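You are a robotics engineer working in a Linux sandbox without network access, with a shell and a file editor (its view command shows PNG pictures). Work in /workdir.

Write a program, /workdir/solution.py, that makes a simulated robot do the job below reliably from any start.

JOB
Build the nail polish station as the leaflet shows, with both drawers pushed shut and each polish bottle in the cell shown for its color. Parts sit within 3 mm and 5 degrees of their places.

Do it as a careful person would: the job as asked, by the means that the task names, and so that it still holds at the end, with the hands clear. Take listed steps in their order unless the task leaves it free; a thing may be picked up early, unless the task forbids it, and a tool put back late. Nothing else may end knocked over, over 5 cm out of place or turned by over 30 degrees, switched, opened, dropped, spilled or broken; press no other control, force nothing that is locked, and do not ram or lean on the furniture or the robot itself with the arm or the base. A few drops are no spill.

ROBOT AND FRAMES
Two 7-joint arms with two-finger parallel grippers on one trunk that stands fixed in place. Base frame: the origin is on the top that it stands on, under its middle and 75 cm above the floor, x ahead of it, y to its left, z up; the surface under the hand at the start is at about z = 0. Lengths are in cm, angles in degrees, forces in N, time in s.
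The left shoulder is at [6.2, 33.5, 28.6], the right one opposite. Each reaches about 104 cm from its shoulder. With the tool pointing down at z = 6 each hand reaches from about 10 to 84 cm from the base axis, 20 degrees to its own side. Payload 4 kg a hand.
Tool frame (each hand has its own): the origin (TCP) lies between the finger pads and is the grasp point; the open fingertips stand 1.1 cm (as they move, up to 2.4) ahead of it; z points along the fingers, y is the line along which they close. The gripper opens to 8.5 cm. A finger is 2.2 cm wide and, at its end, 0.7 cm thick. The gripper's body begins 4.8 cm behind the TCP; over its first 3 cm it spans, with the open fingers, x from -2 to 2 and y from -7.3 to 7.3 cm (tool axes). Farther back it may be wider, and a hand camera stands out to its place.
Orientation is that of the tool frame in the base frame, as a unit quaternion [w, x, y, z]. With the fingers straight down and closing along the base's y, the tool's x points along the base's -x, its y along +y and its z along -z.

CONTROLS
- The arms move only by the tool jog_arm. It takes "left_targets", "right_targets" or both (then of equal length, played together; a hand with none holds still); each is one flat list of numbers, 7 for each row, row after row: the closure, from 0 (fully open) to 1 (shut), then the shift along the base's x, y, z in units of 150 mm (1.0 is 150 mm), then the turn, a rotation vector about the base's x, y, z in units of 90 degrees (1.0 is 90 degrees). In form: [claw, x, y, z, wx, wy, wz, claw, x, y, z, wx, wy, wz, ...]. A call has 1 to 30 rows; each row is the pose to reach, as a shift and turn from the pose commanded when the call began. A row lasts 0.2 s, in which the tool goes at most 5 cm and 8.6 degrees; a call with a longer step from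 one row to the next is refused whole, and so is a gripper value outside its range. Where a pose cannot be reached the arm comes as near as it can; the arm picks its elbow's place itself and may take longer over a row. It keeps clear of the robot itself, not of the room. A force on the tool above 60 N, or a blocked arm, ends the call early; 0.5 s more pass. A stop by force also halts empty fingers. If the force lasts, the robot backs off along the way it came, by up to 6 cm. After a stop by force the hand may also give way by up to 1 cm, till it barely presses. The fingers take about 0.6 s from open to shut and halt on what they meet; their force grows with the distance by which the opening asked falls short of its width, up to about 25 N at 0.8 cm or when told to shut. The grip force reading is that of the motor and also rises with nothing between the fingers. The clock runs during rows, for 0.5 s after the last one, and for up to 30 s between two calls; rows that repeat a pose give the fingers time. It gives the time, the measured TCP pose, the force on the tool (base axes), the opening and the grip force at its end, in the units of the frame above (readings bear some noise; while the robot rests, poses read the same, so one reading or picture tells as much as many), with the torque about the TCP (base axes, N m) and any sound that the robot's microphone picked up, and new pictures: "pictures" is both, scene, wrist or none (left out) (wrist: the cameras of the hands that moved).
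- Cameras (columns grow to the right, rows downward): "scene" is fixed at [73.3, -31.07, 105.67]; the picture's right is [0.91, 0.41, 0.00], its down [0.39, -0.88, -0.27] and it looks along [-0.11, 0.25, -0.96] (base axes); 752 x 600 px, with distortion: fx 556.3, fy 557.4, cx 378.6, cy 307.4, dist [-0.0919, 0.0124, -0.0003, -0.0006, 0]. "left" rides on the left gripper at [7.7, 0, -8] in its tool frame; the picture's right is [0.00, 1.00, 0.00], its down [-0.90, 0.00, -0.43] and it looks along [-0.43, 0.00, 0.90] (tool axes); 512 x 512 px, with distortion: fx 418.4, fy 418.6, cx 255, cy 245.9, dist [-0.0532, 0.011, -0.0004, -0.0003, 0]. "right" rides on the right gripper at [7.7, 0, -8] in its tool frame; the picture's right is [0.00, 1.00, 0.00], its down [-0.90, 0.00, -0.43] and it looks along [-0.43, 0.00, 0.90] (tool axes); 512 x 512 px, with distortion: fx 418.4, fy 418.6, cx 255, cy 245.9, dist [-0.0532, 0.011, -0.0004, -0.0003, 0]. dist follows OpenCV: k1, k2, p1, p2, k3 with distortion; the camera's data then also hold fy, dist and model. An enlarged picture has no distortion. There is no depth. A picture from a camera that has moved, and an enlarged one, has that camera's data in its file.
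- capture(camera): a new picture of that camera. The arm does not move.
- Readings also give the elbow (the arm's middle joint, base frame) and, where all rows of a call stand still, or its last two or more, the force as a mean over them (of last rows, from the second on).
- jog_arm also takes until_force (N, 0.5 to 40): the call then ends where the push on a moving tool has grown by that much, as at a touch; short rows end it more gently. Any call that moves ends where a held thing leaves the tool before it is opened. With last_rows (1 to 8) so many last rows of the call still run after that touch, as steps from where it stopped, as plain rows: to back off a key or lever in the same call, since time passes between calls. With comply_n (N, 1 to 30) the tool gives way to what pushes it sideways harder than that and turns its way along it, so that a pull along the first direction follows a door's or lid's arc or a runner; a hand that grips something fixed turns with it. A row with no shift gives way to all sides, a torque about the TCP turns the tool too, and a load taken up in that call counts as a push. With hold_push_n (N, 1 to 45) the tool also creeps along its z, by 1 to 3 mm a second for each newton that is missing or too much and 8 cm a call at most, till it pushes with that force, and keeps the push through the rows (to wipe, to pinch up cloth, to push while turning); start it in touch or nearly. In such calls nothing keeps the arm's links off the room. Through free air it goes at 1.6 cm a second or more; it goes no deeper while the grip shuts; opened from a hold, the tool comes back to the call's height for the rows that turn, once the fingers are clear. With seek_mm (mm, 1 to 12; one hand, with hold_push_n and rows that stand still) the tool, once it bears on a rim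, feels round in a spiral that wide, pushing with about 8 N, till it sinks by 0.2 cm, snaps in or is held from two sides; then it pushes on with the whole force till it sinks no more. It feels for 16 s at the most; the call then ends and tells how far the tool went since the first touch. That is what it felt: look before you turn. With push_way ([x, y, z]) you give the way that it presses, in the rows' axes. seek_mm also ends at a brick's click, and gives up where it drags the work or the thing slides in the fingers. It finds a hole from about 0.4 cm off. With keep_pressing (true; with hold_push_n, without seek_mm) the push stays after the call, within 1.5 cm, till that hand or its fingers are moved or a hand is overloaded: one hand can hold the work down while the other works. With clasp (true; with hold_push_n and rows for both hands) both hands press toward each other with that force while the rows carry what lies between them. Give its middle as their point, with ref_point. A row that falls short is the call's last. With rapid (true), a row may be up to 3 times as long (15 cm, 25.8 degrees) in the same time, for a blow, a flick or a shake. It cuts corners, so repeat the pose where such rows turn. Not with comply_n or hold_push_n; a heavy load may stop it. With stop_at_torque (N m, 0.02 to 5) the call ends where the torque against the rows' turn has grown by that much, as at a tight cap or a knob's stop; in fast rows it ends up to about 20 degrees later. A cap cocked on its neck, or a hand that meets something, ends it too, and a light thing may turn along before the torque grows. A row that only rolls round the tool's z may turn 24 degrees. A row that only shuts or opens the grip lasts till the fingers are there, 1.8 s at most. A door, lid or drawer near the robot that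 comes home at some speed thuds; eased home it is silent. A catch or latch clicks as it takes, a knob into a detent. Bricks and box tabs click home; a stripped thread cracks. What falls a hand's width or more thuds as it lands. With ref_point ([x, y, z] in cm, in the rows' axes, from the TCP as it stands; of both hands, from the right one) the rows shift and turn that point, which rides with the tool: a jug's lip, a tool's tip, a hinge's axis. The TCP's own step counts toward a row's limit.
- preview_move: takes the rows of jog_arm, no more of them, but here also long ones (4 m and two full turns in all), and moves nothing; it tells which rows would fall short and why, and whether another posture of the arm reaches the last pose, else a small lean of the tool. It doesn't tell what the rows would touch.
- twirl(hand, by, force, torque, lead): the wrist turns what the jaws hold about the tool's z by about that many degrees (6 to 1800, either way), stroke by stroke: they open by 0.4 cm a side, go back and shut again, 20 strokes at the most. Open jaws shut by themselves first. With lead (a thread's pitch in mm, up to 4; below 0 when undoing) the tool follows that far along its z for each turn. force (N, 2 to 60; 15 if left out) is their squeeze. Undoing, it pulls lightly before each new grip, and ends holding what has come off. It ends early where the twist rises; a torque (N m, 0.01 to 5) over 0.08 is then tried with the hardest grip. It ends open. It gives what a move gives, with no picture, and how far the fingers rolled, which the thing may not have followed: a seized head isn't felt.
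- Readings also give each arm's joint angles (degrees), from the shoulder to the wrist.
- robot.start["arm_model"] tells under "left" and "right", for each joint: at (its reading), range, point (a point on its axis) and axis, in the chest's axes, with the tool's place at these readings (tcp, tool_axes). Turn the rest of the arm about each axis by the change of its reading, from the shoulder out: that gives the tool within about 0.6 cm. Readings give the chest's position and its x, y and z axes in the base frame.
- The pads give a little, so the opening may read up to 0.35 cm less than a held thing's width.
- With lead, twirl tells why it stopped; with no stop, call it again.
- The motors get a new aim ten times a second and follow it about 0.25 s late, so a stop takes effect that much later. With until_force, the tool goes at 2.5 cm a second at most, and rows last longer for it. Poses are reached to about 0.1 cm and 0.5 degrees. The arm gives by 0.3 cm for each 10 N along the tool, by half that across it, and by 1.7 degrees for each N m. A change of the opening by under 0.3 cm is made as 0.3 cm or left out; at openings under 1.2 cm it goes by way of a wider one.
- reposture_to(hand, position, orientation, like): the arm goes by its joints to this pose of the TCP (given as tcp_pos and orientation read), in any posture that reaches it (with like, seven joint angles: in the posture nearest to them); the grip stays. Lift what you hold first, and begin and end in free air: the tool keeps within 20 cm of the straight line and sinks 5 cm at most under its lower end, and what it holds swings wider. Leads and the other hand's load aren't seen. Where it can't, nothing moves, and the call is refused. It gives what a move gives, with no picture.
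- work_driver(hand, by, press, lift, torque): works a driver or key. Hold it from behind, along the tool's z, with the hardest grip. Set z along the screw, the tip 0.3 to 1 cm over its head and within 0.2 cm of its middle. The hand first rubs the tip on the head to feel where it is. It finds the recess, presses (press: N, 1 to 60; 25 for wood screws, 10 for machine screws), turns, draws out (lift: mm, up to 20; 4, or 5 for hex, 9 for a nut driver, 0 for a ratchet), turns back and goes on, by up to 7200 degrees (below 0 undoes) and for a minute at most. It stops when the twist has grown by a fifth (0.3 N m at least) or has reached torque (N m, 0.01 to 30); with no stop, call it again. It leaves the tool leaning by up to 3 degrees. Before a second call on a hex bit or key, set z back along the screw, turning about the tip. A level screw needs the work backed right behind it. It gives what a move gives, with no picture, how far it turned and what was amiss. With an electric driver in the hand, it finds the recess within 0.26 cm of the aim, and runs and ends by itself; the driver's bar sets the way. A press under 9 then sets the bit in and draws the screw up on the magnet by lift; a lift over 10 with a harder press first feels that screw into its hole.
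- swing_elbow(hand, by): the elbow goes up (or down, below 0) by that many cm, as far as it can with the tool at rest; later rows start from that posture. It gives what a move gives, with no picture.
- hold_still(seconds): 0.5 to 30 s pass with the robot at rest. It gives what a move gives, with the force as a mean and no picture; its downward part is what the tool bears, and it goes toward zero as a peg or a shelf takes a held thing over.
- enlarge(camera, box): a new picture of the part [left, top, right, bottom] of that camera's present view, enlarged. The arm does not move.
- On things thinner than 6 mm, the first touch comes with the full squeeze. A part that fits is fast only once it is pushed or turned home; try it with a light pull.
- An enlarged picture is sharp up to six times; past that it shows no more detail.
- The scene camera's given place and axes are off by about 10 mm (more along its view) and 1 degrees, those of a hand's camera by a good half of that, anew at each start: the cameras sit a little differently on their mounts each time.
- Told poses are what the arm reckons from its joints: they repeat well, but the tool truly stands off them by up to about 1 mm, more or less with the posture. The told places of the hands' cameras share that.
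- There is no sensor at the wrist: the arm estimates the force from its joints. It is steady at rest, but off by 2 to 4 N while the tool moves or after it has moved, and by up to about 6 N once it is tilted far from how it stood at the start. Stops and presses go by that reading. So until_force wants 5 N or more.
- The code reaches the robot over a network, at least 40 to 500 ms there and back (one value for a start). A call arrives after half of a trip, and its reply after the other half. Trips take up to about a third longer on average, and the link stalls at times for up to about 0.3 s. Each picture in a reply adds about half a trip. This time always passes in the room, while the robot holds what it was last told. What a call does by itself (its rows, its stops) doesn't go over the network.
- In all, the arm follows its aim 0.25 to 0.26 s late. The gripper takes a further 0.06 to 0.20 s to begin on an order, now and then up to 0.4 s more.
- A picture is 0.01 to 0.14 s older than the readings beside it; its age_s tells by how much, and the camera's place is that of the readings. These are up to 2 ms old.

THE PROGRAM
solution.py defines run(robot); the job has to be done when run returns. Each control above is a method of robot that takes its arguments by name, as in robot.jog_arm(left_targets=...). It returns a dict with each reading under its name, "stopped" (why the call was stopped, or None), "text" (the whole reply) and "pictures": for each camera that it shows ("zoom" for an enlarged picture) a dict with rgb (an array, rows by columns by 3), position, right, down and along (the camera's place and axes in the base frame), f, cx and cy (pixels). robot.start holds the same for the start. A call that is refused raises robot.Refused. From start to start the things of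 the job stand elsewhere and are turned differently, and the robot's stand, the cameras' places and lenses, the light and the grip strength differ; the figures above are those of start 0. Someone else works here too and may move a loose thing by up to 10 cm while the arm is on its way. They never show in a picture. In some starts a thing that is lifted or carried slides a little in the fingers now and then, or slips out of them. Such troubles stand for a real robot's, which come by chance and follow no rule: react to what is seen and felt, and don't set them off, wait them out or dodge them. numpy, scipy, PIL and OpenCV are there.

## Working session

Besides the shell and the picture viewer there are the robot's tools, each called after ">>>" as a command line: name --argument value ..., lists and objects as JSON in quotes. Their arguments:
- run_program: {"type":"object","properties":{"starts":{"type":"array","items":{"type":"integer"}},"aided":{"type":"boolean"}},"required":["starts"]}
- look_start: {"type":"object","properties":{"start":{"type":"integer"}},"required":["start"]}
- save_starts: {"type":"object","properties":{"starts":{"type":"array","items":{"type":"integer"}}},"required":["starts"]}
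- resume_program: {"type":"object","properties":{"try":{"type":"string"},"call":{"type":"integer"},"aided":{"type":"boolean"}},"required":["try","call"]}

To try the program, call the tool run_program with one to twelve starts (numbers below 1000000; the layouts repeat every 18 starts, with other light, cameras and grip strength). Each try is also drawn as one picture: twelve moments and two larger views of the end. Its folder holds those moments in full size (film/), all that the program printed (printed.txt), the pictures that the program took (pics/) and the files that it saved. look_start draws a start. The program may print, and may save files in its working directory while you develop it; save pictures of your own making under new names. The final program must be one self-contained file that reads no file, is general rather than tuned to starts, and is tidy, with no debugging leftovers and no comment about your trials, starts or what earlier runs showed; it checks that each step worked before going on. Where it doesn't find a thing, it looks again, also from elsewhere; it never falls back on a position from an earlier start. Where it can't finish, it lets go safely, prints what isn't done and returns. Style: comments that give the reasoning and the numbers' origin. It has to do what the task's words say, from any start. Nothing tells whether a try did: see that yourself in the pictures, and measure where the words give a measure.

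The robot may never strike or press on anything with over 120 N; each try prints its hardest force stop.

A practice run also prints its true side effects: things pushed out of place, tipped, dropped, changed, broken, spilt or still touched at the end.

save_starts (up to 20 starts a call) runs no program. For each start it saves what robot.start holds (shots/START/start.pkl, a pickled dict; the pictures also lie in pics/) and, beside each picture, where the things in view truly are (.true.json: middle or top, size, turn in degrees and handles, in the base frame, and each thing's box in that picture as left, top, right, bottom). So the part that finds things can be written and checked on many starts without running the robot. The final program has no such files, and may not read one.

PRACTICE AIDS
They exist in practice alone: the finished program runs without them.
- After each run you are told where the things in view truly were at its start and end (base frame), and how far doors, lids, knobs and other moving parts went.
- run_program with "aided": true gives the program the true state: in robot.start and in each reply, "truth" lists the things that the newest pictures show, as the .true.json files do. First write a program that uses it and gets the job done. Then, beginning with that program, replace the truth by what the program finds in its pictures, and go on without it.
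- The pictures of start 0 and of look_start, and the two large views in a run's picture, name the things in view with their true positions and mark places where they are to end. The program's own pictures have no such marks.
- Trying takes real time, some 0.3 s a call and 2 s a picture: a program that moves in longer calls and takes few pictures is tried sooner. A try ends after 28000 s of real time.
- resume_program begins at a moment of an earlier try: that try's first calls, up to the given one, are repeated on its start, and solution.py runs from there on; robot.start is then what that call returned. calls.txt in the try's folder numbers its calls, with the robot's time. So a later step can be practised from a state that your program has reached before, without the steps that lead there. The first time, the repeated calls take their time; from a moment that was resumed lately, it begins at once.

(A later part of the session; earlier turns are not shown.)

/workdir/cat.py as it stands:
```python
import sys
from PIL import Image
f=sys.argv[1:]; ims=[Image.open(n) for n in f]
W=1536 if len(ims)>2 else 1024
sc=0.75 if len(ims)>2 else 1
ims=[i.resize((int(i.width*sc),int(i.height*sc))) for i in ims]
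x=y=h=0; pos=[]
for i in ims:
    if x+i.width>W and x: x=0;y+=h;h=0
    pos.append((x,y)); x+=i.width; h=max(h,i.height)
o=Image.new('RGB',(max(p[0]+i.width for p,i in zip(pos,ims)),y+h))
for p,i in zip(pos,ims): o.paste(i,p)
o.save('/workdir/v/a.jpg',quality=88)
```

```bash
cd /workdir && cat src/k_mend.py src/l_build.py
```

```text
# --------------------------------------------------------------------------
# Sorting things out after a mishap, or when something is in the way.
# --------------------------------------------------------------------------

class Mender(Handler):
    """Gets things back into a state from which the next step can be done."""

    def recover(self, afresh):
        """Get the hands clear, and find out anew where things are. afresh: also put down what they hold."""
        for hand in self.hands:
            if hand.held:
                hand.set_gap(0)
                if hand.gap < 0.15:     # the thinnest part reads 0.4
                    hand.held.pose = hand.tool @ hand.in_hand
                    hand.held.lose()
                    hand.held = None
            if hand.tool[2, 3] < 20:
                hand.line(raised(hand.tool, 8), 1.0)
        for hand in self.hands:
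            if hand.held and (afresh or abs(hand.gap - hand.grip.width) > 0.6):
                self.lay_down(hand)
        for thing in [self.base] + [thing for thing in self.things if thing.lost]:
            self.locate(thing)

    def make_room(self, thing, ways):
        """Find a way round a thing that no single grip takes along the ways."""
        loose, hand = [other for other in self.loose() if other is not thing], self.hand_with(thing)
        plan = not hand and lean_of(thing.pose) < 30 and self.plan(thing, ways, loose)
        if not plan and thing.shape not in (TRAY, DRAWER):
            if self.plan_handover(thing, ways):
                return self.hand_over(thing, ways)
            plan = not hand and self.plan_handover(thing, ways, loose)
        if plan:        # it would work but for some loose thing
            self.put_aside(self.most_in_way(thing, ways[0], [plan.pick, plan.place])[1])
        elif hand:
            self.lay_down(hand)
            self.locate(thing)
        elif thing.shape not in PLATES or any(self.holds(thing, self.standing(thing))):
            self.put_aside(thing)
        elif not (self.use_another(thing) or self.lies_open(thing) and self.shove(thing) or self.stand_up(thing)):
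            thing.lose()
            raise Trouble(f'the fingers cannot get at the {thing.name}')

    def most_in_way(self, thing, poses, bodies):
        """The loose thing that leaves the least room to a thing at these poses and to the arm: that room, and it."""
        swept = np.concatenate([apply(pose, box_points(thing.shape.boxes, 0.8)) for pose in poses])
        rooms = [(min(box_distance(swept, other.pose, other.shape.boxes).min(), *(body.from_things([other]) for body in bodies)), other)
                 for other in self.loose() if other is not thing]
        return min(rooms, key=lambda entry: entry[0], default=(np.inf, None))

    def put_aside(self, thing):
        """Move a thing to a free spot."""
        if thing.shape is BOTTLE and lean_of(thing.pose) > 45:
            rests = [np.eye(4)] + [lying(-1.6, 0, 0, 0) @ turn('z', roll) for roll in (0, 180)]
        elif thing.shape in PLATES:
            rests = [shift(0, 0, thing.shape.size[1] / 2 + 0.3) @ turn('x', roll) @ shift(*-thing.shape.middle) for roll in (90, -90)]
        else:
            rests = [np.eye(4)]
        self.set_down(thing, [spot @ turn('z', spin) @ rest for spot in self.free_spots(thing)
                              for spin in range(0, 360, 30) for rest in rests])

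    def use_another(self, plate):
        """Let a plate of the same kind from the rack take a fallen one's turn, which leaves more room round it."""
        for other in self.rack.riders:
            if other.shape is plate.shape and not plate.holder and any(self.holds(other, self.standing(other))):
                i, j = self.plates.index(plate), self.plates.index(other)
                self.plates[i], self.plates[j] = other, plate
                return True
        return False

    def stand_up(self, plate):
        """Tip a leaning plate back onto its foot, with an open finger under its raised edge. False if that can't be."""
        length, thickness, _ = plate.shape.size
        face = plate.pose[:3, 1] * np.sign(plate.pose[2, 1])
        frame = shift(*plate.middle[:2]) @ turn('z', np.degrees(np.arctan2(face[1], face[0])))      # x points to the foot
        corners = apply(inverse(frame), plate.corners)
        (x, _, z), foot = corners[np.argsort(corners[:, 0])[:2]].mean(axis=0), corners[:, 0].max() - thickness
        if z < corners[:, 2].min() + 1.2:
            return False
        # The pad leans back like a plough, so the edge rides up it. It rises over what the plate rests on.
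        stages = [shift(x - 0.7, 0, z + 7), shift(x - 0.7, 0, z - 0.6), shift(x + 0.1, 0, z - 0.25), shift(x + 1.1, 0, z + 0.5),
                  shift(foot, 0, z + 0.5)]
        ploughs = [(backed(shift(0, y) @ turn('y', -lean) @ shift(FULL_GAP / 2) @ turn('z', flip) @ DOWN, fingertip(FULL_GAP)),
                    abs(y) / 5 + (30 - lean) / 8)
                   for y in (0, 0.6 - length / 2, length / 2 - 0.6) for lean in (30, 20, 10) for flip in (-90, 90)]
        runs = np.array([[frame @ stage @ plough for stage in stages] for plough, _ in ploughs])
        others = [other for other in self.standing(plate) if other.shape not in (SHORT_DIVIDER, LONG_DIVIDER)]
        found = self.best_run(runs, FULL_GAP, others, np.array([cost for _, cost in ploughs]))
        TRACE('stand', plate, [], found and found[1])  # DEV
        if not found:
            return False
        hand, (above, *poses) = found[0], runs[found[1]]
        hand.set_gap(FULL_GAP)
        self.travel(hand, above)
        seen = plate.pose
        self.refit(hand, plate)     # the hand's own camera tells best where its fingers have to go
        for pose in poses:
            stopped = hand.line(shift(*(plate.pose - seen)[:3] @ np.r_[plate.shape.middle, 1]) @ pose, 0.5, until_force=TOUCH)
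            TRACE('plough', plate, [self.picture(hand)], stopped and stopped[:20], hand.reading('wrist_force'))  # DEV
            if stopped:
                break
        hand.nudge(HOVER * UP - frame[:3, 0], 0.8)
        self.locate(plate)
        return True

    def shove(self, plate):
        """Slide a fallen plate out from between its neighbours, to where it can be pinched. False if that can't be."""
        start, others = plate.pose, self.standing(plate, *self.loose())
        outline = apply(start, box_points(plate.shape.boxes, 0.8))

        def rooms(step):
            return np.array([box_distance(outline + step, other.pose, other.shape.boxes).min() for other in others])

        # The shut fingertips push with their narrow side or with their back.
        pushes = [backed(turn('y', lean) @ shift(-half) @ turn('z', spin + flip) @ DOWN, fingertip(0))
                  for lean in (0, -15, 10) for spin, half in ((0, 1.1), (90, 0.65)) for flip in (0, 180)]
        for distance, quarter in itertools.product((3, 4, 5, 7, 10), range(4)):
            frame = shift(*plate.middle[:2], self.floor_at(*plate.middle[:2])) @ turn('z', yaw_of(start) + 90 * quarter)
            rear, step = apply(inverse(frame), outline)[:, 0].min(), distance * frame[:3, 0]
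            # It may rub along what it leans on, but must not run into anything.
            if any(np.any(rooms(share * step) < np.minimum(rooms(0) - 0.3, 0.2)) for share in (0.25, 0.5, 0.75, 1)):
                continue
            plate.pose = shift(*step) @ start
            hold = self.within_table(plate.middle) > 1.5 and next(self.holds(plate, others), None)
            plate.pose = start
            stages = [shift(rear - 0.6, 0, 8), shift(rear - 0.6, 0, 0.7), shift(rear + distance, 0, 0.7)]
            runs = np.array([[frame @ stage @ push for stage in stages] for push in pushes])
            if found := hold and self.best_run(runs, 0.0, others):
                break
        else:
            return False
        hand, (above, behind, end) = found[0], runs[found[1]]
        room, other = self.most_in_way(plate, between(start, shift(*step) @ start, 2), [found[2], hold[-1]])
        TRACE('shove', plate, [], hand.name, distance, quarter, found[1], room)  # DEV
        if room < 0.3:
            self.put_aside(other)
            return self.shove(plate)
        hand.set_gap(0)
        self.travel(hand, above)
        hand.line(behind, 1.0, until_force=TOUCH)
        # The plate may be only 4 mm thick, so the fingertips feel for the ground and go just over it.
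        hand.nudge((0, 0, -1.1), 0.1, until_force=TOUCH)
        hand.nudge((0, 0, 0.15))
        hand.nudge(end[:3, 3] - behind[:3, 3], 0.5, until_force=TOUCH)
        hand.nudge(HOVER * UP - frame[:3, 0], 1.5)
        plate.pose = shift(*step) @ start
        self.locate(plate)
        return True


# --------------------------------------------------------------------------
# The leaflet's steps.
# --------------------------------------------------------------------------

SLOT_FLOOR = 0.8
# The middle panel goes in first: the base can be dragged by it.
PANEL_SEATS = {side: shift(*SHORT_SLOTS[k], SLOT_FLOOR) @ turn('z', 90)
               for side, k in (('middle', 1), ('left', 0), ('right', 2))}
TRAY_SEAT = shift(0, 0.6, 5.8)
DRAWER_SEATS = [shift(x, 0.26, BASE_TOP) for x in (-4.4, 4.4)]
CELLS = {colour: shift(x, y, WELL_FLOOR)
         for y, row in ((1.1, ('teal', 'blue', 'purple', 'pink')), (-3.1, ('red', 'orange', 'yellow', 'green')))
         for colour, x in zip(row, (-6.35, -2.1, 2.1, 6.35))}
MIRROR_SEAT = shift(0, MIRROR_SLOT_Y, 1.5)


def drawn_out(seat, by):
    """A drawer drawn out, its front raised so that its back edge rides on the base and clears the tray."""
    return seat @ shift(0, 5 - by, 0) @ turn('x', -1.5) @ shift(0, -5, 0)


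def is_shut(drawer):
    return any(drawer.seat is seat for seat in DRAWER_SEATS)


def drawer_way(seat):
    """From over the tray's height down to the opening, and in till the hand nears the tray."""
    return np.array([[raised(drawn_out(seat, 11.3), 9.5), drawn_out(seat, 11.3), drawn_out(seat, 5.7)]])


class Builder(Mender):
    """Does the leaflet's steps in their order."""

    def __init__(self, robot):
        super().__init__(robot)
        self.dragged = self.cleared = self.inspected = False

    def steps(self):
        """For each step: what it is, whether it is done, and the function that does it."""
        def put(what, part, anchor, seat, depth, clear):
            return what, part.holder is anchor, functools.partial(self.insert, part, anchor, seat, depth, clear)

        yield 'finding the parts', self.surveyed, self.survey
        if not self.surveyed:
            return
        base, tray, plates = self.base, self.tray, self.plates
        in_base, in_well = BASE_TOP - SLOT_FLOOR, TRAY_TOP - WELL_FLOOR
        # The last figure lifts each part over all that is in the station by then.
        for (side, seat), panel in zip(PANEL_SEATS.items(), plates):
            yield put(f'the {side} panel', panel, base, seat, in_base, 6.5)
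            if side == 'middle':
                yield 'room for the drawers', self.dragged, functools.partial(self.drag_base, panel)
                yield 'room round the base', self.cleared, self.clear_round_base
        yield put('the long panel', plates[3], base, shift(0, LONG_SLOT_Y, SLOT_FLOOR), in_base, 6.5)
        yield put('the tray', tray, base, TRAY_SEAT, 0.4, 4.5)
        for count, which in enumerate(('first', 'second')):
            yield f'the {which} drawer', sum(map(is_shut, self.drawers)) > count, self.next_drawer
        yield put('the long divider', plates[4], tray, shift(0, GROOVE_Y, WELL_FLOOR), in_well, 6.5)
        for side, divider, x in zip(('left', 'middle', 'right'), plates[5:], GROOVES_X):
            yield put(f'the {side} divider', divider, tray, shift(x, GROOVE_Y, WELL_FLOOR) @ turn('z', 90), in_well, 6.5)
        for colour, cell in CELLS.items():
            yield put(f'the {colour} bottle', self.bottles[colour], tray, cell, in_well, 8.5)
        yield put('the mirror', plates[8], tray, MIRROR_SEAT, TRAY_TOP - MIRROR_SEAT[2, 3], 8.0)
        yield 'the last look', self.inspected, self.inspect

    def undone(self):
        return [(what, step) for what, done, step in self.steps() if not done]

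    def build(self):
        """Always do the first step that isn't done, till all are or one has failed too often."""
        mishap, mishaps, streak = None, collections.Counter(), 0
        while self.undone():
            what, _ = self.undone()[0]
            if mishaps[what] == (10 if self.surveyed else 3):
                return
            try:
                if isinstance(mishap, NoGrip):
                    self.make_room(mishap.thing, mishap.ways)
                elif mishap and self.surveyed:
                    self.recover(afresh=streak % 3 == 0)
                _, step = self.undone()[0]      # putting things right may have changed what it takes
                step()
                mishap, streak, self.failed = None, 0, []
                checkpoint(self, what)  # DEV
            except Trouble as trouble:
                print(f'{what}: {trouble}')
                TRACE('trouble', None, [self.picture()], str(trouble), things=self.things[-1:])  # DEV
                checkpoint(self, 'trouble')  # DEV
                mishap, streak = trouble, streak + 1 if any(hand.held for hand in self.hands) else 0
                mishaps[what] += 1

    def inspect(self):
        """Look at the finished station from the front. What is not in its place after all is done again."""
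        self.locate(self.base)
        parts = [thing for thing in self.things if self.in_station(thing)]
        points = apply(self.base.pose, box_points(STATION.boxes, 4))
        views = [self.close_up(None, points)]
        for hand in sorted(self.hands, key=lambda hand: hand.side * self.base.pose[1, 1]):
            if self.go_and_see(hand, self.viewpoints(hand, points, (35, 50), (34, 40), [self.body(self.other(hand))],
                                                     lambda eye: unit(self.base.middle - eye) @ self.base.pose[:3, 1], parts)):
                views.insert(0, self.picture(hand))
                break
        self.fit_anchor(views, self.base)
        TRACE('inspect', self.base, views, *['%s %.2f/%d' % (part.name.split()[-1][:3], *support(views[0], part, self.things, 0.1)) for part in parts])  # DEV
        for drawer in self.drawers if len(views) > 1 else ():       # from above, the tray may hide the knobs
            # White on white, its front tells little; but a drawer that has come out takes its knob along.
            outs = np.arange(0, 8, 0.25)
            shares = np.array([brass(views[0], drawer.pose @ shift(0, -out)) for out in outs])
            TRACE('drawer', drawer, [], shares[:10])  # DEV
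            if shares[0] < shares.max() - 0.2:
                drawer.seat = drawer.seat @ shift(0, -outs[shares.argmax()] - 0.5)
                raise Trouble('a drawer has come out again')
        for bottle in self.bottles.values():
            shares = [share for share in (self.colour_share(view, bottle) for view in views) if not np.isnan(share)]
            if max(shares, default=1) < 0.3:
                bottle.lose()
                raise Trouble(f'the {bottle.name} is not in its cell')
        self.inspected = True

    def finish(self):
        """Leave nothing in the fingers, and the hands clear."""
        for hand in self.hands:
            try:
                if hand.held:
                    self.lay_down(hand)
                self.park(hand)
            except Trouble as trouble:
                print(trouble)

    def clear_round_base(self):
        """Move away the bottles that the finished station would shield from the hands."""
        fixed = [thing for thing in self.things if thing.shape in (RACK, MAT, LEAFLET, BASKET, MIRROR)]
        for bottle in self.bottles.values():
            if (box_distance(bottle.middle, self.base.pose, BASE.boxes) < 12
                    and not any(self.holds(bottle, fixed + [Thing('station', STATION, self.base.pose)]))):
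                self.put_aside(bottle)
        self.cleared = True

    def drag_base(self, panel):
        """If something stands where the drawers have to go in, drag the base by a panel to where nothing does."""
        def meets(pose, boxes, thing, margin):
            points = apply(thing.pose, box_points(thing.shape.boxes, 2))
            return box_distance(points, pose, boxes).min() < margin

        start, near = self.base.pose, [thing for thing in self.standing(self.base, panel)
                                       if np.linalg.norm(thing.middle - self.base.middle) < thing.radius + 35]
        stay = [thing for thing in near if thing not in self.plates[:4] and thing.shape not in (TRAY, DRAWER)]
        options = []
        for move in moves(x=(12, 2), y=(12, 2), rz=(30, 10)):
            distance, angle = apart(np.eye(4), move)
            # The pads are too narrow to turn the base on the spot, but it turns readily while it slides.
            if angle <= 3 * distance:
                options.append((distance + angle / 5, start @ move))
        least, way = np.inf, None
        for effort, pose in sorted(options, key=lambda option: option[0]):
            if effort >= least:
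                break
            # Moving a bottle away counts as much as a short drag.
            cost = effort + sum(3 if thing.shape is BOTTLE else np.inf for thing in stay if meets(pose, LANES, thing, 0.2))
            if cost < least and effort < 1:
                least = cost
            elif cost < least and self.within_table(pose[:3, 3]) > 8:
                poses = between(start, pose, 2)
                if (not any(meets(step, BASE.boxes, thing, 1.0) for step in poses[1:] for thing in near)
                        and self.plan_drag(panel, poses @ panel.seat)):
                    least, way = cost, poses @ panel.seat
        TRACE('drag', panel, [], least)  # DEV
        if way is None:
            self.dragged = True
            return
        seat = panel.seat
        plan = self.grasp(panel, None, way, self.plan_drag)
        self.watch(plan, panel, way)
        stopped = plan.hand.line(way[-1] @ plan.grip.tool, 0.6, until_force=25)     # it slides at 10 to 20 N
        TRACE('dragged', panel, [], to_vector(inverse(way[0]) @ way[-1]), plan.hand.reading('wrist_force'), stopped)  # DEV
        self.let_go(plan.hand, plan.grip.opening)
        self.base.pose = levelled(panel.pose @ inverse(seat), 0)
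        self.verify(plan.hand, panel, self.base, seat)
        if stopped:
            raise Trouble('the base met something as it was dragged')
        self.dragged = True

    def plan_drag(self, panel, way):
        """The best Plan to take a panel where it stands, and lead it along the way. None if there is none."""
        # Held right down at the base, the panel isn't levered out of its slot.
        grips = plate_grips(panel.shape, (0, -1.5, 1.5), 3.7)
        if apart(panel.pose, way[0])[0] > 1:
            raise Trouble('the base has moved')
        tools = np.array([[backed(way[0] @ grip.tool, HOVER), *(way @ grip.tool), backed(way[-1] @ grip.tool, RETREAT)]
                          for grip in grips])
        found = self.best_run(tools, grips[0].opening, self.standing(panel), np.array([grip.cost for grip in grips]))
        return found and Plan(found[0], grips[found[1]], panel.pose, 0, found[2], found[2], 0.0)

    def next_drawer(self):
        """Put in whichever drawer is easiest, into whichever opening is free, and push it shut."""
        seated = [drawer for drawer in self.drawers if drawer.holder]
        if all(map(is_shut, seated)):
            seats = [seat for seat in DRAWER_SEATS if all(drawer.seat[0, 3] * seat[0, 3] < 0 for drawer in seated)]
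            drawers = [drawer for drawer in self.drawers if self.hand_with(drawer)] or \
                      [drawer for drawer in self.drawers if not drawer.holder]

            def cost(pair):
                plan = self.plan(pair[0], self.base.pose @ drawer_way(pair[1]))
                return plan.cost if plan else np.inf
            self.slide_in(*min(itertools.product(drawers, seats), key=cost))
        self.push_shut(next(drawer for drawer in self.drawers if drawer.holder and not is_shut(drawer)))

    def slide_in(self, drawer, seat):
        """Set a drawer into its opening, far enough for it to rest there."""
        plan, way = self.bring(drawer, self.base, drawer_way(seat))
        hand, (_, before, within) = plan.hand, way
        self.carry(hand, raised(self.base.pose @ before, 0.5))
        for attempt, aside in enumerate((0, 0, 0.15, -0.15, 0.3, -0.3)):      # the opening leaves 0.1 a side
            self.measure(hand, self.base, [self.third_view(plan, self.base, way)] if attempt == 1 else [])
            # Aimed a hair low, its back edge is sure to lie on the base.
            aim, out = shift(aside, 0, -0.08), None
            self.carry(hand, self.base.pose @ aim @ before)
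            try:
                out = self.feel_in(hand, seat, aim @ drawn_out(seat, 8.3))      # 1.3 cm in between the panels
                if out > -8.9:
                    out = self.feel_in(hand, seat, aim @ within)
            finally:
                if out is None or out < -7:     # it must not stay half under the tray
                    self.carry(hand, raised(self.base.pose @ before, 0.3), 0.5)
            if out >= -7:
                self.let_go(hand, hand.grip.opening)
                return drawer.sit_in(self.base, seat @ shift(0, out))
        raise Trouble('the drawer does not go in')

    def feel_in(self, hand, seat, goal):
        """Slide the held drawer toward a pose in the base, till it meets something. Returns its y from the seat."""
        way = inverse(self.base.pose) @ hand.tool @ hand.in_hand
        stopped = hand.nudge(self.base.pose[:3, 1] * (goal[1, 3] - way[1, 3]), 0.3, until_force=TOUCH)
        self.measure(hand, self.base)
        TRACE('enter', hand.held, [], to_vector(inverse(self.base.pose @ goal) @ hand.held.pose), hand.reading('wrist_force'), stopped)  # DEV
        return (inverse(self.base.pose @ seat) @ hand.held.pose)[1, 3]

    def push_shut(self, drawer):
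        """Push on a drawer's knob with the edge of the shut fingers."""
        seat = min(DRAWER_SEATS, key=lambda seat: apart(seat, drawer.seat)[0])
        out = (inverse(seat) @ drawer.seat)[1, 3]

        def tool(y, z, lean, flip):
            """The fingers' edge at the knob of a drawer that is y from shut."""
            edge = seat @ shift(0, y - 6.5, z + 1.5) @ turn('z', -90) @ turn('y', lean) @ shift(1.1)
            return backed(edge @ turn('z', flip) @ DOWN, fingertip(0))

        # The hand is wider than the fingers, so it leans out to keep off the tray. Where the drawer
        # opens away from the robot, reach may be short: then it begins leaning in, and rights itself.
        leans = [(first, last, flip) for first, last in ((10, 10), (20, 20), (30, 30), (-5, 10), (-15, 10))
                 for flip in (0, 180)]
        runs = np.array([[tool(out - 1.2, 7, first, flip), tool(out - 1.2, 0, first, flip),
                          tool(out / 2 - 0.4, 0, (first + last) / 2, flip), tool(0.35, 0, last, flip)]
                         for first, last, flip in leans])
        found = self.best_run(self.base.pose @ runs, 0.0, self.standing(drawer),
                              np.array([(last - first) / 10 for first, last, _ in leans]))
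        if not found:
            raise Trouble('no hand can get at the knob of the drawer')
        hand, index, _ = found
        (above, behind, _, shut), (_, *push) = runs[index], leans[index]
        hand.set_gap(0)
        self.travel(hand, self.base.pose @ above)
        self.move(hand, self.base.pose @ behind, 1.5)
        # Aimed well past shut, the push ends by touch. Much more force than that would shove the station.
        stopped = hand.line(self.base.pose @ shift(0, 0.5) @ shut, 0.5, until_force=TOUCH)
        reached = hand.tool @ inverse(tool(0, 0, *push)) @ seat     # the drawer is at least this far in
        TRACE('pushed', drawer, [], to_vector(inverse(self.base.pose @ shut) @ hand.tool), hand.reading('wrist_force'), stopped)  # DEV
        self.move(hand, shift(*self.base.pose[:3, :3] @ (0, -1.5, 3)) @ hand.tool, 1.5)
        hand.set_gap(FULL_GAP)
        drawer.seat = seat.copy()
        views = self.both_views(hand, [self.base])
        self.fit_anchor(views, self.base)
        # Measured against the station as it stands now, since a drawer that jams takes the station along.
        out = (inverse(self.base.pose @ seat) @ reached)[1, 3]
        TRACE('shut', drawer, views, out, brass(views[0], self.base.pose @ seat), things=[self.base])  # DEV
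        if out < -0.45 or not stopped and max(brass(view, self.base.pose @ seat) for view in views) < 0.2:
            drawer.seat = seat @ shift(0, min(out, 0) - 1)
            raise Trouble('the drawer is not shut yet')
        drawer.seat = seat


def run(robot):
    builder = Builder(robot)
    JOB.append(builder)  # DEV
    try:
        builder.build()
    finally:
        builder.finish()
    if undone := builder.undone():
        print('Not done:', ', '.join(what for what, _ in undone))
```

```bash
cd /workdir && cat src/i_plan.py; cat stress.py full.py x2.py
```

```text
# --------------------------------------------------------------------------
# Choosing a hand and a grip that work both where a thing is and where it has to go.
# --------------------------------------------------------------------------

class Grip:
    """A way to hold a thing, given by the pose of the shut fingertips in the thing's frame."""

    def __init__(self, tips, width, cost):
        self.tool = backed(tips, fingertip(width))
        self.width, self.cost = width, cost
        self.opening = min(width + 1.6, FULL_GAP)       # 8 mm a side: several times the cameras' error


def wall_grips(spots, width, tilts):
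    """Grips from above on a wall along the x of each (pose, cost) spot, with the camera to either side.

    Flat pads leave one freedom, the tilt along the wall. It lends reach and gets around tall things.
    """
    return [Grip(pose @ turn('y', tilt) @ turn('z', flip) @ DOWN, width, cost + abs(tilt) / 30)
            for pose, cost in spots for tilt in tilts for flip in (0, 180)]


def plate_grips(shape, places, bite):
    _, thickness, height = shape.size
    return wall_grips([(shift(x, 0, height - bite), abs(x) / 5) for x in places], thickness, range(-36, 37, 12))


GRIPS = {
    SHORT_PANEL: plate_grips(SHORT_PANEL, (0, -2, 2), 2.4),
    LONG_PANEL: plate_grips(LONG_PANEL, (0, -2.6, 2.6, -5, 5), 2.4),
    # The dividers are held between their crossings, where the fingers have a cell to go into.
    # In the rack the long one stands so near the mirror that only its ends can be got at.
    LONG_DIVIDER: plate_grips(LONG_DIVIDER, (-2.1, 2.1, -5.6, 5.6, -6.3, 6.3, -7.0, 7.0, -7.7, 7.7), 1.1),
    SHORT_DIVIDER: plate_grips(SHORT_DIVIDER, (-2.1, 2.1), 1.7),
    MIRROR: plate_grips(MIRROR, (0, -2.5, 2.5), 2.6),
    TRAY: (wall_grips([(shift(0, 4.425, 1.7), 0)], 2.85, range(-24, 25, 12))
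           + wall_grips([(shift(0, -5.425, 1.7), 1.5)], 0.85, range(-24, 25, 12))),
    # Near its front, a drawer can be slid in half way before the hand comes up against the tray.
    DRAWER: (wall_grips([(shift(x, -2.9, 1.5) @ turn('z', 90), 0) for x in (-3.8, 3.8)], 0.4, range(-24, 25, 12))
             + wall_grips([(shift(x, -4.8, 1.5), 1.0) for x in (-2.2, 2.2)], 0.4, range(-24, 25, 12))),
    # A bottle is held by its cap. The steep tilts take a lying one so that it can be stood up.
    BOTTLE: ([Grip(shift(0, 0, 4.9) @ turn('y', tilt) @ DOWN, 1.45, abs(tilt) / 30) for tilt in (0, -15, 15)]
             + [Grip(shift(0, 0, 5.7) @ turn('y', tilt) @ DOWN @ shift(0, 0, 0.75), 1.45, abs(tilt) / 30)
                for tilt in (-30, 30, -40, 40, -50, 50, -60, 60)]
             + [Grip(shift(0, 0, 5.7) @ turn('y', tilt) @ DOWN @ shift(0, 0, 0.5), 1.45, 3.5) for tilt in (-75, 75, -90, 90)]
             + [Grip(shift(0, 0, 2.0) @ turn('y', tilt) @ DOWN @ shift(0, 0, 0.7), 3.4, 3.0)
                for tilt in (-90, 90, -110, 110, -130, 130)]
             # End to end, for one that lies along something tall.
             + [Grip(shift(0, 0, 3.6) @ turn('y', 90) @ turn('z', flip) @ DOWN @ shift(0, 0, 0.7), 7.2, 4.0)
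                for flip in (-90, 90)]),
}


def pinches(plate):
    """Grips from above on the two long edges of a plate that has fallen over: square to its face, or upright."""
    length, up, grips = plate.shape.size[0], plate.pose[2, :3], []
    upright = np.degrees(np.arctan2(-up[1], up[2]))
    square = 90 * np.sign(upright)
    for roll in np.linspace(square, upright, int(abs(upright - square) / 12) + 1):
        frame = shift(*plate.shape.middle) @ turn('x', roll)
        corners = apply(inverse(plate.pose @ frame), plate.corners)
        width, depth = np.ptp(corners[:, 1]), corners[:, 2].min()
        for tilt in (0, -20, 20, -35, 35, -50, 50) if width < FULL_GAP - 1 else ():
            # A corner of the fingertips comes within 2 mm of its lowest edge; the rest is done by touch.
            height = depth + 0.2 + 1.1 * np.sin(np.radians(abs(tilt)))
            grips += wall_grips([(frame @ shift(x, 0, height), abs(x) / 5 + abs(tilt) / 20)
                                 for x in np.linspace(0.8 - length / 2, length / 2 - 0.8, 7)], width, (tilt,))
    return grips


HOVER = 9.0     # how far back along its fingers the hand stops to look, and how high it lifts
RETREAT = 7.0   # how far it draws back after letting go
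STAND_OFF = 14.0    # how far back a hand is clear of the other one at a handover
LANES = Shape([[(-10, 10), (-19.5, -6), (1.5, 10)]]).boxes      # in front of the base: the way in for the drawers
STATION = Shape([[around(0, 20), around(0, 13.7), (0, 10)], [around(0, 14.5), (-3.5, 2.5), (0, 14)]])    # with its bottles


def twins(shape, pose):
    """The poses that look just like the one given."""
    step = 15 if shape is BOTTLE else 360 if shape in (TRAY, DRAWER) else 180
    return np.array([pose @ turn('z', spin) for spin in range(0, 360, step)])


class Plan:
    """hand takes the thing, which lies at start, with grip; pick and place are the arm doing the two ends.

    way is the index of the way along which the thing goes, or for a handover the Meeting.
    """

    def __init__(self, hand, grip, start, way, pick, place, cost):
        self.hand, self.grip, self.start, self.way = hand, grip, start, way
        self.pick, self.place, self.cost = pick, place, cost


# Where the giving hand holds a thing out, and the grip that the other hand takes on that twin of it.
Meeting = collections.namedtuple('Meeting', 'tool twin grip')


def room_between(giver, taker, relative):
    """The least room between two hands with these grips, while one comes in and the other one leaves."""
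    points = apply(relative, hand_points(round(taker.opening, 1), 1.0)[0])
    points = np.concatenate([points, points - 4 * relative[:3, 2], points - 8 * relative[:3, 2], points + 4 * UP])
    return box_distance(points, np.eye(4), np.r_[finger_boxes(round(giver.opening, 1)), HAND_BOXES]).min()


class Planner(Surveyor):
    """Weighs the ways to move a thing by reach, by the tool's lean and by the room they leave."""

    def __init__(self, robot):
        super().__init__(robot)
        self.at_rest = {hand.name: Body(hand, hand.chain.solve(self.rest(hand))[0]) for hand in self.hands}
        self.failed = []    # (hand, tool pose) of the picks that came to nothing in the present step

    @staticmethod
    def postures(hand, tools):
        """Joint angles and costs for an array of short runs of tool poses; inf where out of reach."""
        runs = tools.reshape(-1, *tools.shape[-3:])
        joints, costs = np.zeros(runs.shape[:2] + (7,)), np.full(len(runs), np.inf)
        lean = np.degrees(np.arccos(np.clip(-runs[:, 0, 2, 2], -1, 1)))
        wrists = runs[:, 0, :3, 3] - hand.chain.wrist_back * runs[:, 0, :3, 2]
        worth = (lean < 63) & (np.linalg.norm(wrists - hand.chain.shoulder, axis=1) < 80)
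        if worth.any():
            solved, spare = hand.chain.solve(runs[worth])
            joints[worth] = solved.reshape(-1, runs.shape[1], 7)
            spare = spare.reshape(-1, runs.shape[1]).min(axis=1)
            smooth = np.ptp(joints[worth], axis=1).max(axis=1) < 60     # no joint wraps round on the way
            costs[worth] = np.where(smooth & (spare > SPARE), np.maximum(22 - spare, 0) / 12 + lean[worth] / 60, np.inf)
        return joints.reshape(*tools.shape[:-2], 7), costs.reshape(tools.shape[:-3])

    def roomiest(self, hand, tools, joints, costs, gap, things, limit):
        """Of the runs, the (cost, index, body) that is cheapest once lack of room is added to its cost."""
        best, other = (limit, None, None), self.at_rest[self.other(hand).name]
        for i in np.argsort(costs)[:40]:
            if costs[i] >= best[0]:
                break
            body = Body(hand, joints[i], tools[i], gap)
            room = body.from_things(things)
            cost = costs[i] + 5 * max(0.7 - room, 0)
            if room > 0.15 and cost < best[0] and body.from_body(other) > ARMS_APART:
                best = (cost, i, body)
        return best

    def best_run(self, tools, gap, things, extra=0.0):
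        """The hand that does one of the runs of tool poses best, that run's index, and the arm on it; or None."""
        best, limit = None, np.inf
        for hand in self.hands:
            joints, costs = self.postures(hand, tools)
            costs += extra + np.abs(joints[:, 0] - hand.joints).max(axis=1) / 200
            limit, index, body = self.roomiest(hand, tools, joints, costs, gap, things, limit)
            best = (hand, index, body) if body else best
        return best

    def picks(self, thing):
        """For each hand and grip: the least that the pick can cost, and its runs for the thing's twins."""
        options, grips = [], GRIPS[thing.shape] + (pinches(thing) if self.lies_open(thing) else [])
        for hand in self.hands:
            grasps = twins(thing.shape, thing.pose) @ np.array([grip.tool for grip in grips])[:, None]
            # A pinch goes right down to the table, so the check ends 3 mm short.
            tools = np.stack([raised(grasps, HOVER), raised(grasps, HOVER / 3), backed(grasps, HOVER),
                              backed(grasps, HOVER / 3), backed(grasps, 0.3)], axis=2)
            joints, costs = self.postures(hand, tools)
            costs += np.abs(joints[:, :, -1] - hand.joints).max(axis=2) / 600      # short swings save time
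            for _, tool in filter(lambda pick: pick[0] is hand, self.failed):
                relative = inverse(tool) @ grasps
                costs += 1.5 * ((np.linalg.norm(relative[..., :3, 3], axis=-1) < 3)
                                & (np.trace(relative, axis1=2, axis2=3) > 2 + 2 * np.cos(np.radians(25))))
            options += [(grip.cost + runs[2].min(), hand, grip, runs) for grip, *runs in zip(grips, tools, joints, costs)]
        return sorted(options, key=lambda option: option[0])

    def holds(self, thing, others):
        """Each pick that has room among the others: cost, hand, grip, the twin taken, its pose in the hand, the arm."""
        for _, hand, grip, runs in self.picks(thing):
            cost, start, pick = self.roomiest(hand, *runs, grip.opening, others, np.inf)
            if pick:
                yield grip.cost + cost, hand, grip, twins(thing.shape, thing.pose)[start], inverse(grip.tool), pick

    def placer(self, thing, ways, others):
        """A function that finds the best of the ways for a hand with a grip: its cost, its index, the arm on it."""
        outline = box_points(thing.shape.boxes, 0.8)
        loose = [other for other in others if other.shape not in (RACK, MAT) and not self.in_station(other)]
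        blocked = [np.inf if any(box_distance(apply(pose, outline), other.pose, other.shape.boxes).min() < 0.4
                                 for pose in way for other in loose
                                 if np.linalg.norm(other.middle - pose[:3, 3]) < other.radius + 2 * thing.radius)
                   else 0.0 for way in ways]

        def placing(hand, grip, in_hand, posture, limit=np.inf):
            tools = ways @ inverse(in_hand)
            tools = np.concatenate([backed(tools[:, -1:], RETREAT), backed(tools[:, -1:], RETREAT / 3), tools], axis=1)
            joints, costs = self.postures(hand, tools)
            costs += blocked + np.abs(joints[:, -1] - posture).max(axis=1) / 400
            return self.roomiest(hand, tools, joints, costs, grip.opening, others, limit)
        return placing

    def plan(self, thing, ways, without=()):
        """The best Plan to take the thing along one of the ways (rows of its poses), or None."""
        others = self.standing(thing, *without)
        placing = self.placer(thing, ways, others)
        if hand := self.hand_with(thing):
            cost, way, place = placing(hand, hand.grip, hand.in_hand, hand.joints)
            return place and Plan(hand, hand.grip, thing.pose, way, self.body(hand), place, cost)
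        best, limit = None, np.inf
        for least, hand, grip, runs in self.picks(thing):
            if least >= limit:
                break
            first, start, pick = self.roomiest(hand, *runs, grip.opening, others, limit - grip.cost)
            if pick:
                second, way, place = placing(hand, grip, inverse(grip.tool), runs[1][start, -1],
                                             limit - grip.cost - first)
                if place:
                    limit = grip.cost + first + second
                    best = Plan(hand, grip, twins(thing.shape, thing.pose)[start], way, pick, place, limit)
        return best

    def plan_handover(self, thing, ways, without=()):
        """The best Plan by which one hand takes the thing as it lies, and the other gets a grip for the ways."""
        others = self.standing(thing, *without)
        placing = self.placer(thing, ways, others)
        if hand := self.hand_with(thing):
            holds = [(0.0, hand, hand.grip, thing.pose, hand.in_hand, self.body(hand))]
        else:
            holds = list(self.holds(thing, others))
        pairs = []
        for taker in {self.other(hold[1]) for hold in holds}:
            for grip in GRIPS[thing.shape]:
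                cost, _, place = placing(taker, grip, inverse(grip.tool), taker.joints)
                pairs += [(hold[0] + grip.cost + cost, hold, grip, place) for hold in holds if place and hold[1] is not taker]
        spins = twins(thing.shape, np.eye(4))[::3 if thing.shape is BOTTLE else 1]
        for cost, (_, giver, first, start, in_hand, pick), grip, place in sorted(pairs, key=lambda pair: pair[0])[:400]:
            rooms = [room_between(first, grip, in_hand @ spin @ grip.tool) for spin in spins]
            for i in np.argsort(rooms)[::-1]:
                if rooms[i] > 1.0 and (tool := self.meeting_place(giver, in_hand @ spins[i] @ grip.tool, others)) is not None:
                    return Plan(giver, first, start, Meeting(tool, spins[i], grip), pick, place, cost)
        return None

    def meeting_place(self, giver, relative, others):
        """The giver's best pose for a handover in which the taker's tool is at relative to it, or None."""
        down, across = unit(UP + relative[:3, 2]), unit(UP - relative[:3, 2])
        # The two tools make a V over the middle of the table, each on its own arm's side.
        vee = make_pose(relative[:3, 3] / 2, np.stack([np.cross(across, -down), across, -down], axis=1))
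        places = shift(47, 0, 27) @ turn('z', 90 + 90 * giver.side) @ moves(x=(8, 8), rx=(15, 15), ry=(20, 20), rz=(60, 30))
        tools, costs, bodies = places @ inverse(vee), 0.0, []
        for hand, poses in ((giver, tools), (self.other(giver), tools @ relative)):
            runs = np.stack([poses, backed(poses, HOVER), backed(poses, STAND_OFF)], axis=1)
            joints, cost = self.postures(hand, runs)
            costs = costs + cost
            bodies.append((hand, joints, runs))
        for i in np.argsort(costs)[:5]:
            if np.isfinite(costs[i]) and all(Body(hand, joints[i], runs[i]).from_things(others, 1.5) > 2
                                             for hand, joints, runs in bodies):
                return tools[i]
        return None

    def free_spots(self, thing):
        """Roomy, flat places for the thing, spread over the table."""
        reach = np.linalg.norm(thing.corners[:, :2] - thing.middle[:2], axis=1).max()
        spots = np.array([(x, y, 0.5) for x in range(16, 80, 2) for y in range(-60, 60, 2)])
        rim = box_distance(spots, self.mat.pose, MAT.boxes * (1, 1, 100) - (0, 0, 40))
        spots = spots[[self.within_table(spot) > reach for spot in spots] & (np.abs(rim) > reach + 0.5)] + 2 * UP
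        room = np.min([box_distance(spots, other.pose, other.shape.boxes) for other in self.standing(thing, self.mat)], axis=0) - reach
        from_base = box_distance(spots, self.base.pose, BASE.boxes) - reach
        good = (room > 3) & (from_base > 6) & (box_distance(spots, self.base.pose, LANES) > reach + 2)
        chosen = []
        for i in np.argsort(from_base / 15 - np.minimum(room, 9)):
            if (good[i] or not good.any() and room[i] > 0.5) and all(np.linalg.norm(spots[i] - spot) > 6 for spot in chosen):
                chosen.append(spots[i])
        return [shift(x, y, self.floor_at(x, y)) for x, y, _ in chosen[:8]]

    def within_table(self, point):
        """How far a point is inside the outline of mat, rack and leaflet. All that is table."""
        corners = np.concatenate([thing.corners[:, :2] for thing in (self.mat, self.rack, self.leaflet)])
        return cv2.pointPolygonTest(cv2.convexHull(np.float32(corners)), (float(point[0]), float(point[1])), True)

    def in_station(self, thing):
        return thing is self.base or thing.holder is not None and self.in_station(thing.holder)


def FUMBLE(job,hand):
    t=hand.held
    if not getattr(t,'fumbled',0) and RNG[0].random()<(0.15 if t.shape is BOTTLE else 0.3):
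        hand.nudge((0,0,-RNG[0].uniform(0,2.5)))
        t.fumbled=1; hand.set_gap(hand.grip.width+0.6); raise Trouble('(dropped)')
RNG=[]
def run(robot):
    RNG.append(np.random.default_rng(int(robot.start['pictures']['scene']['rgb'].sum())))
    job=Builder(robot); JOB.append(job); go_on(job)
def run(robot):
    job=Builder(robot); JOB.append(job); go_on(job)
def run(robot):
    path,last={True:('036_start68/ck_577','purple'),False:('036_start70/ck_173','right panel')}[robot.start['time_s']>800]
    job=resume(robot,'/workdir/runs/%s.pkl'%path); JOB.append(job)
    _u=Builder.undone; Builder.undone=lambda s: [u for u in _u(s) if last in u[0]]
    go_on(job)
```

```bash
cd /workdir
cat runs/039_start74/printed.txt | cut -c1-200 | head -30; grep -n -E "CK|trouble|STOP" runs/039_start74/trace.txt | cut -c1-170 | sed -n 1,70p
```

```text
the long panel: (dropped)
the long panel: no grip on the long panel suits both where it is and where it goes
the second drawer: (dropped)
the long divider: (dropped)
the long divider: the tray is not where it should show in the pictures
the long divider: the base is nowhere to be seen
the long divider: the base is nowhere to be seen
the long divider: the base is nowhere to be seen
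the long divider: the base is nowhere to be seen
the long divider: the base is nowhere to be seen
the long divider: the base is nowhere to be seen
the long divider: the base is nowhere to be seen
the long divider: the base is nowhere to be seen
FAILED the long divider real 3846 cpu 741
64:64 c43 t104 CK  finding the parts
72:72 c58 t168 CK  over short panel
90:90 c73 t197 CK  the middle panel
92:92 c73 t197 CK  room for the drawers
93:93 c73 t197 CK  room round the base
102:102 c88 t227 CK  over short panel
123:123 c103 t257 CK  the left panel
131:131 c119 t297 CK  over short panel
150:150 c134 t327 CK  the right panel
155:155 c145 t348 trouble  (dropped)
156:156 c145 t348 CK  trouble
161:161 c159 t381 trouble  no grip on the long panel suits both where it is and where it goes
162:162 c159 t381 CK  trouble
181:181 c197 t471 CK  over long panel
201:201 c212 t501 CK  the long panel
212:212 c227 t545 CK  over tray
225:225 c242 t572 CK  the tray
236:236 c261 t614 CK  over drawer
254:254 c283 t656 CK  the first drawer
261:261 c296 t688 trouble  (dropped)
262:262 c296 t688 CK  trouble
275:275 c320 t744 CK  over drawer
293:293 c342 t785 CK  the second drawer
298:298 c359 t826 trouble  (dropped)
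299:299 c359 t826 CK  trouble
314:314 c387 t892 trouble  the tray is not where it should show in the pictures
315:315 c387 t892 CK  trouble
381:381 c519 t1154 trouble  the base is nowhere to be seen
382:382 c519 t1154 CK  trouble
448:448 c629 t1380 trouble  the base is nowhere to be seen
449:449 c629 t1380 CK  trouble
515:515 c728 t1578 trouble  the base is nowhere to be seen
516:516 c728 t1578 CK  trouble
582:582 c827 t1775 trouble  the base is nowhere to be seen
583:583 c827 t1775 CK  trouble
650:650 c927 t1974 trouble  the base is nowhere to be seen
651:651 c927 t1974 CK  trouble
715:715 c1024 t2170 trouble  the base is nowhere to be seen
716:716 c1024 t2170 CK  trouble
783:783 c1124 t2361 trouble  the base is nowhere to be seen
784:784 c1124 t2361 CK  trouble
851:851 c1224 t2550 trouble  the base is nowhere to be seen
852:852 c1224 t2550 CK  trouble
```

```bash
cd /workdir && sed -n 294,318p runs/039_start74/trace.txt | cut -c1-220; sed -n 358,390p runs/039_start74/calls.txt | cut -c1-150; ls runs/039_start74/tr | sed -n '/^29[4-9]\|^30\|^31[0-6]/p'
```

```text
294 c342 t785 plan long divider left [-7.02 -0 3.85 -171.19 0 -55.62] 5.18
295 c352 t813 settle rack 0.94 517
296 c352 t813 approach long divider 0.19 0.01
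297 c355 t820 grip long divider 0.4 0.4
298 c359 t826 trouble  (dropped)
299 c359 t826 CK  trouble
300 c364 t838 settle base 0.97 1129
301 c370 t851 plate long divider [65.48 -30.64 0.6 1.88 -0.25 -46.02] [0.88 0.9 0.55]
302 c370 t851 plate long divider [65.38 -30.66 3.58 67.83 160.66 24.17] [0.99 0.96 0.77]
303 c370 t851 plate long divider [65.9 -30.05 0.74 -4.81 -19.67 133.17] [0.98 0.97 0.84]
304 c370 t851 plan long divider right [7.02 0 3.85 -0 -144 -0] 6.76
305 c374 t869 settle long divider 0.9 185
306 c374 t869 approach long divider 0.04 0.36
307 c376 t873 settle long divider 0.96 167
308 c376 t873 approach long divider 0.11 0.74
309 c378 t878 grip long divider 0.45 0.4
310 c386 t892 reconcile tray 0.32 0.36 [0.31 0.01 -0.02 0.14 0.05 0.03]
311 c386 t892 measure long divider [0.25 0.06 1.33 0.32 -21.98 0.34] [-0 0.01 -0.02 0.01 0.02 0.02]
312 c386 t892 confirm long divider [0.86 0.85] [221 229]
313 c386 t892 confirm tray [0.45 0.22] [489 629]
314 c387 t892 trouble  the tray is not where it should show in the pictures
315 c387 t892 CK  trouble
316 c395 t915 settle base 0.52 1129
317 c397 t915 settle base 0.46 1129
318 c398 t915 settle base 0.54 1129
358 826.2 s jog_arm
359 826.6 s capture
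360 828.6 s jog_arm
361 831.2 s jog_arm
362 835.0 s reposture_to
363 838.1 s reposture_to
364 838.6 s enlarge
365 839.7 s capture
366 840.4 s enlarge
367 847.2 s reposture_to
368 847.7 s capture
369 851.9 s reposture_to
370 852.4 s capture
371 867.0 s jog_arm
372 869.9 s reposture_to
373 870.4 s capture
374 871.2 s capture
375 873.7 s jog_arm
376 874.2 s capture
377 877.0 s jog_arm
378 878.8 s jog_arm
379 881.0 s jog_arm
380 882.7 s jog_arm
381 885.2 s reposture_to
382 886.4 s jog_arm
383 890.1 s reposture_to
384 892.9 s jog_arm
385 893.4 s capture
386 894.2 s enlarge
387 896.6 s capture
388 898.3 s jog_arm
389 901.1 s jog_arm
390 904.5 s reposture_to
295_settle.jpg
298_trouble.jpg
300_settle.jpg
301_plate.jpg
302_plate.jpg
303_plate.jpg
305_settle.jpg
307_settle.jpg
311_measure.jpg
314_trouble.jpg
316_settle.jpg
```

```bash
cd /workdir && python3 cat.py runs/039_start74/tr/298_trouble.jpg runs/039_start74/tr/314_trouble.jpg runs/039_start74/tr/311_measure.jpg runs/039_start74/tr/307_settle.jpg
```

```text
(no output)
```

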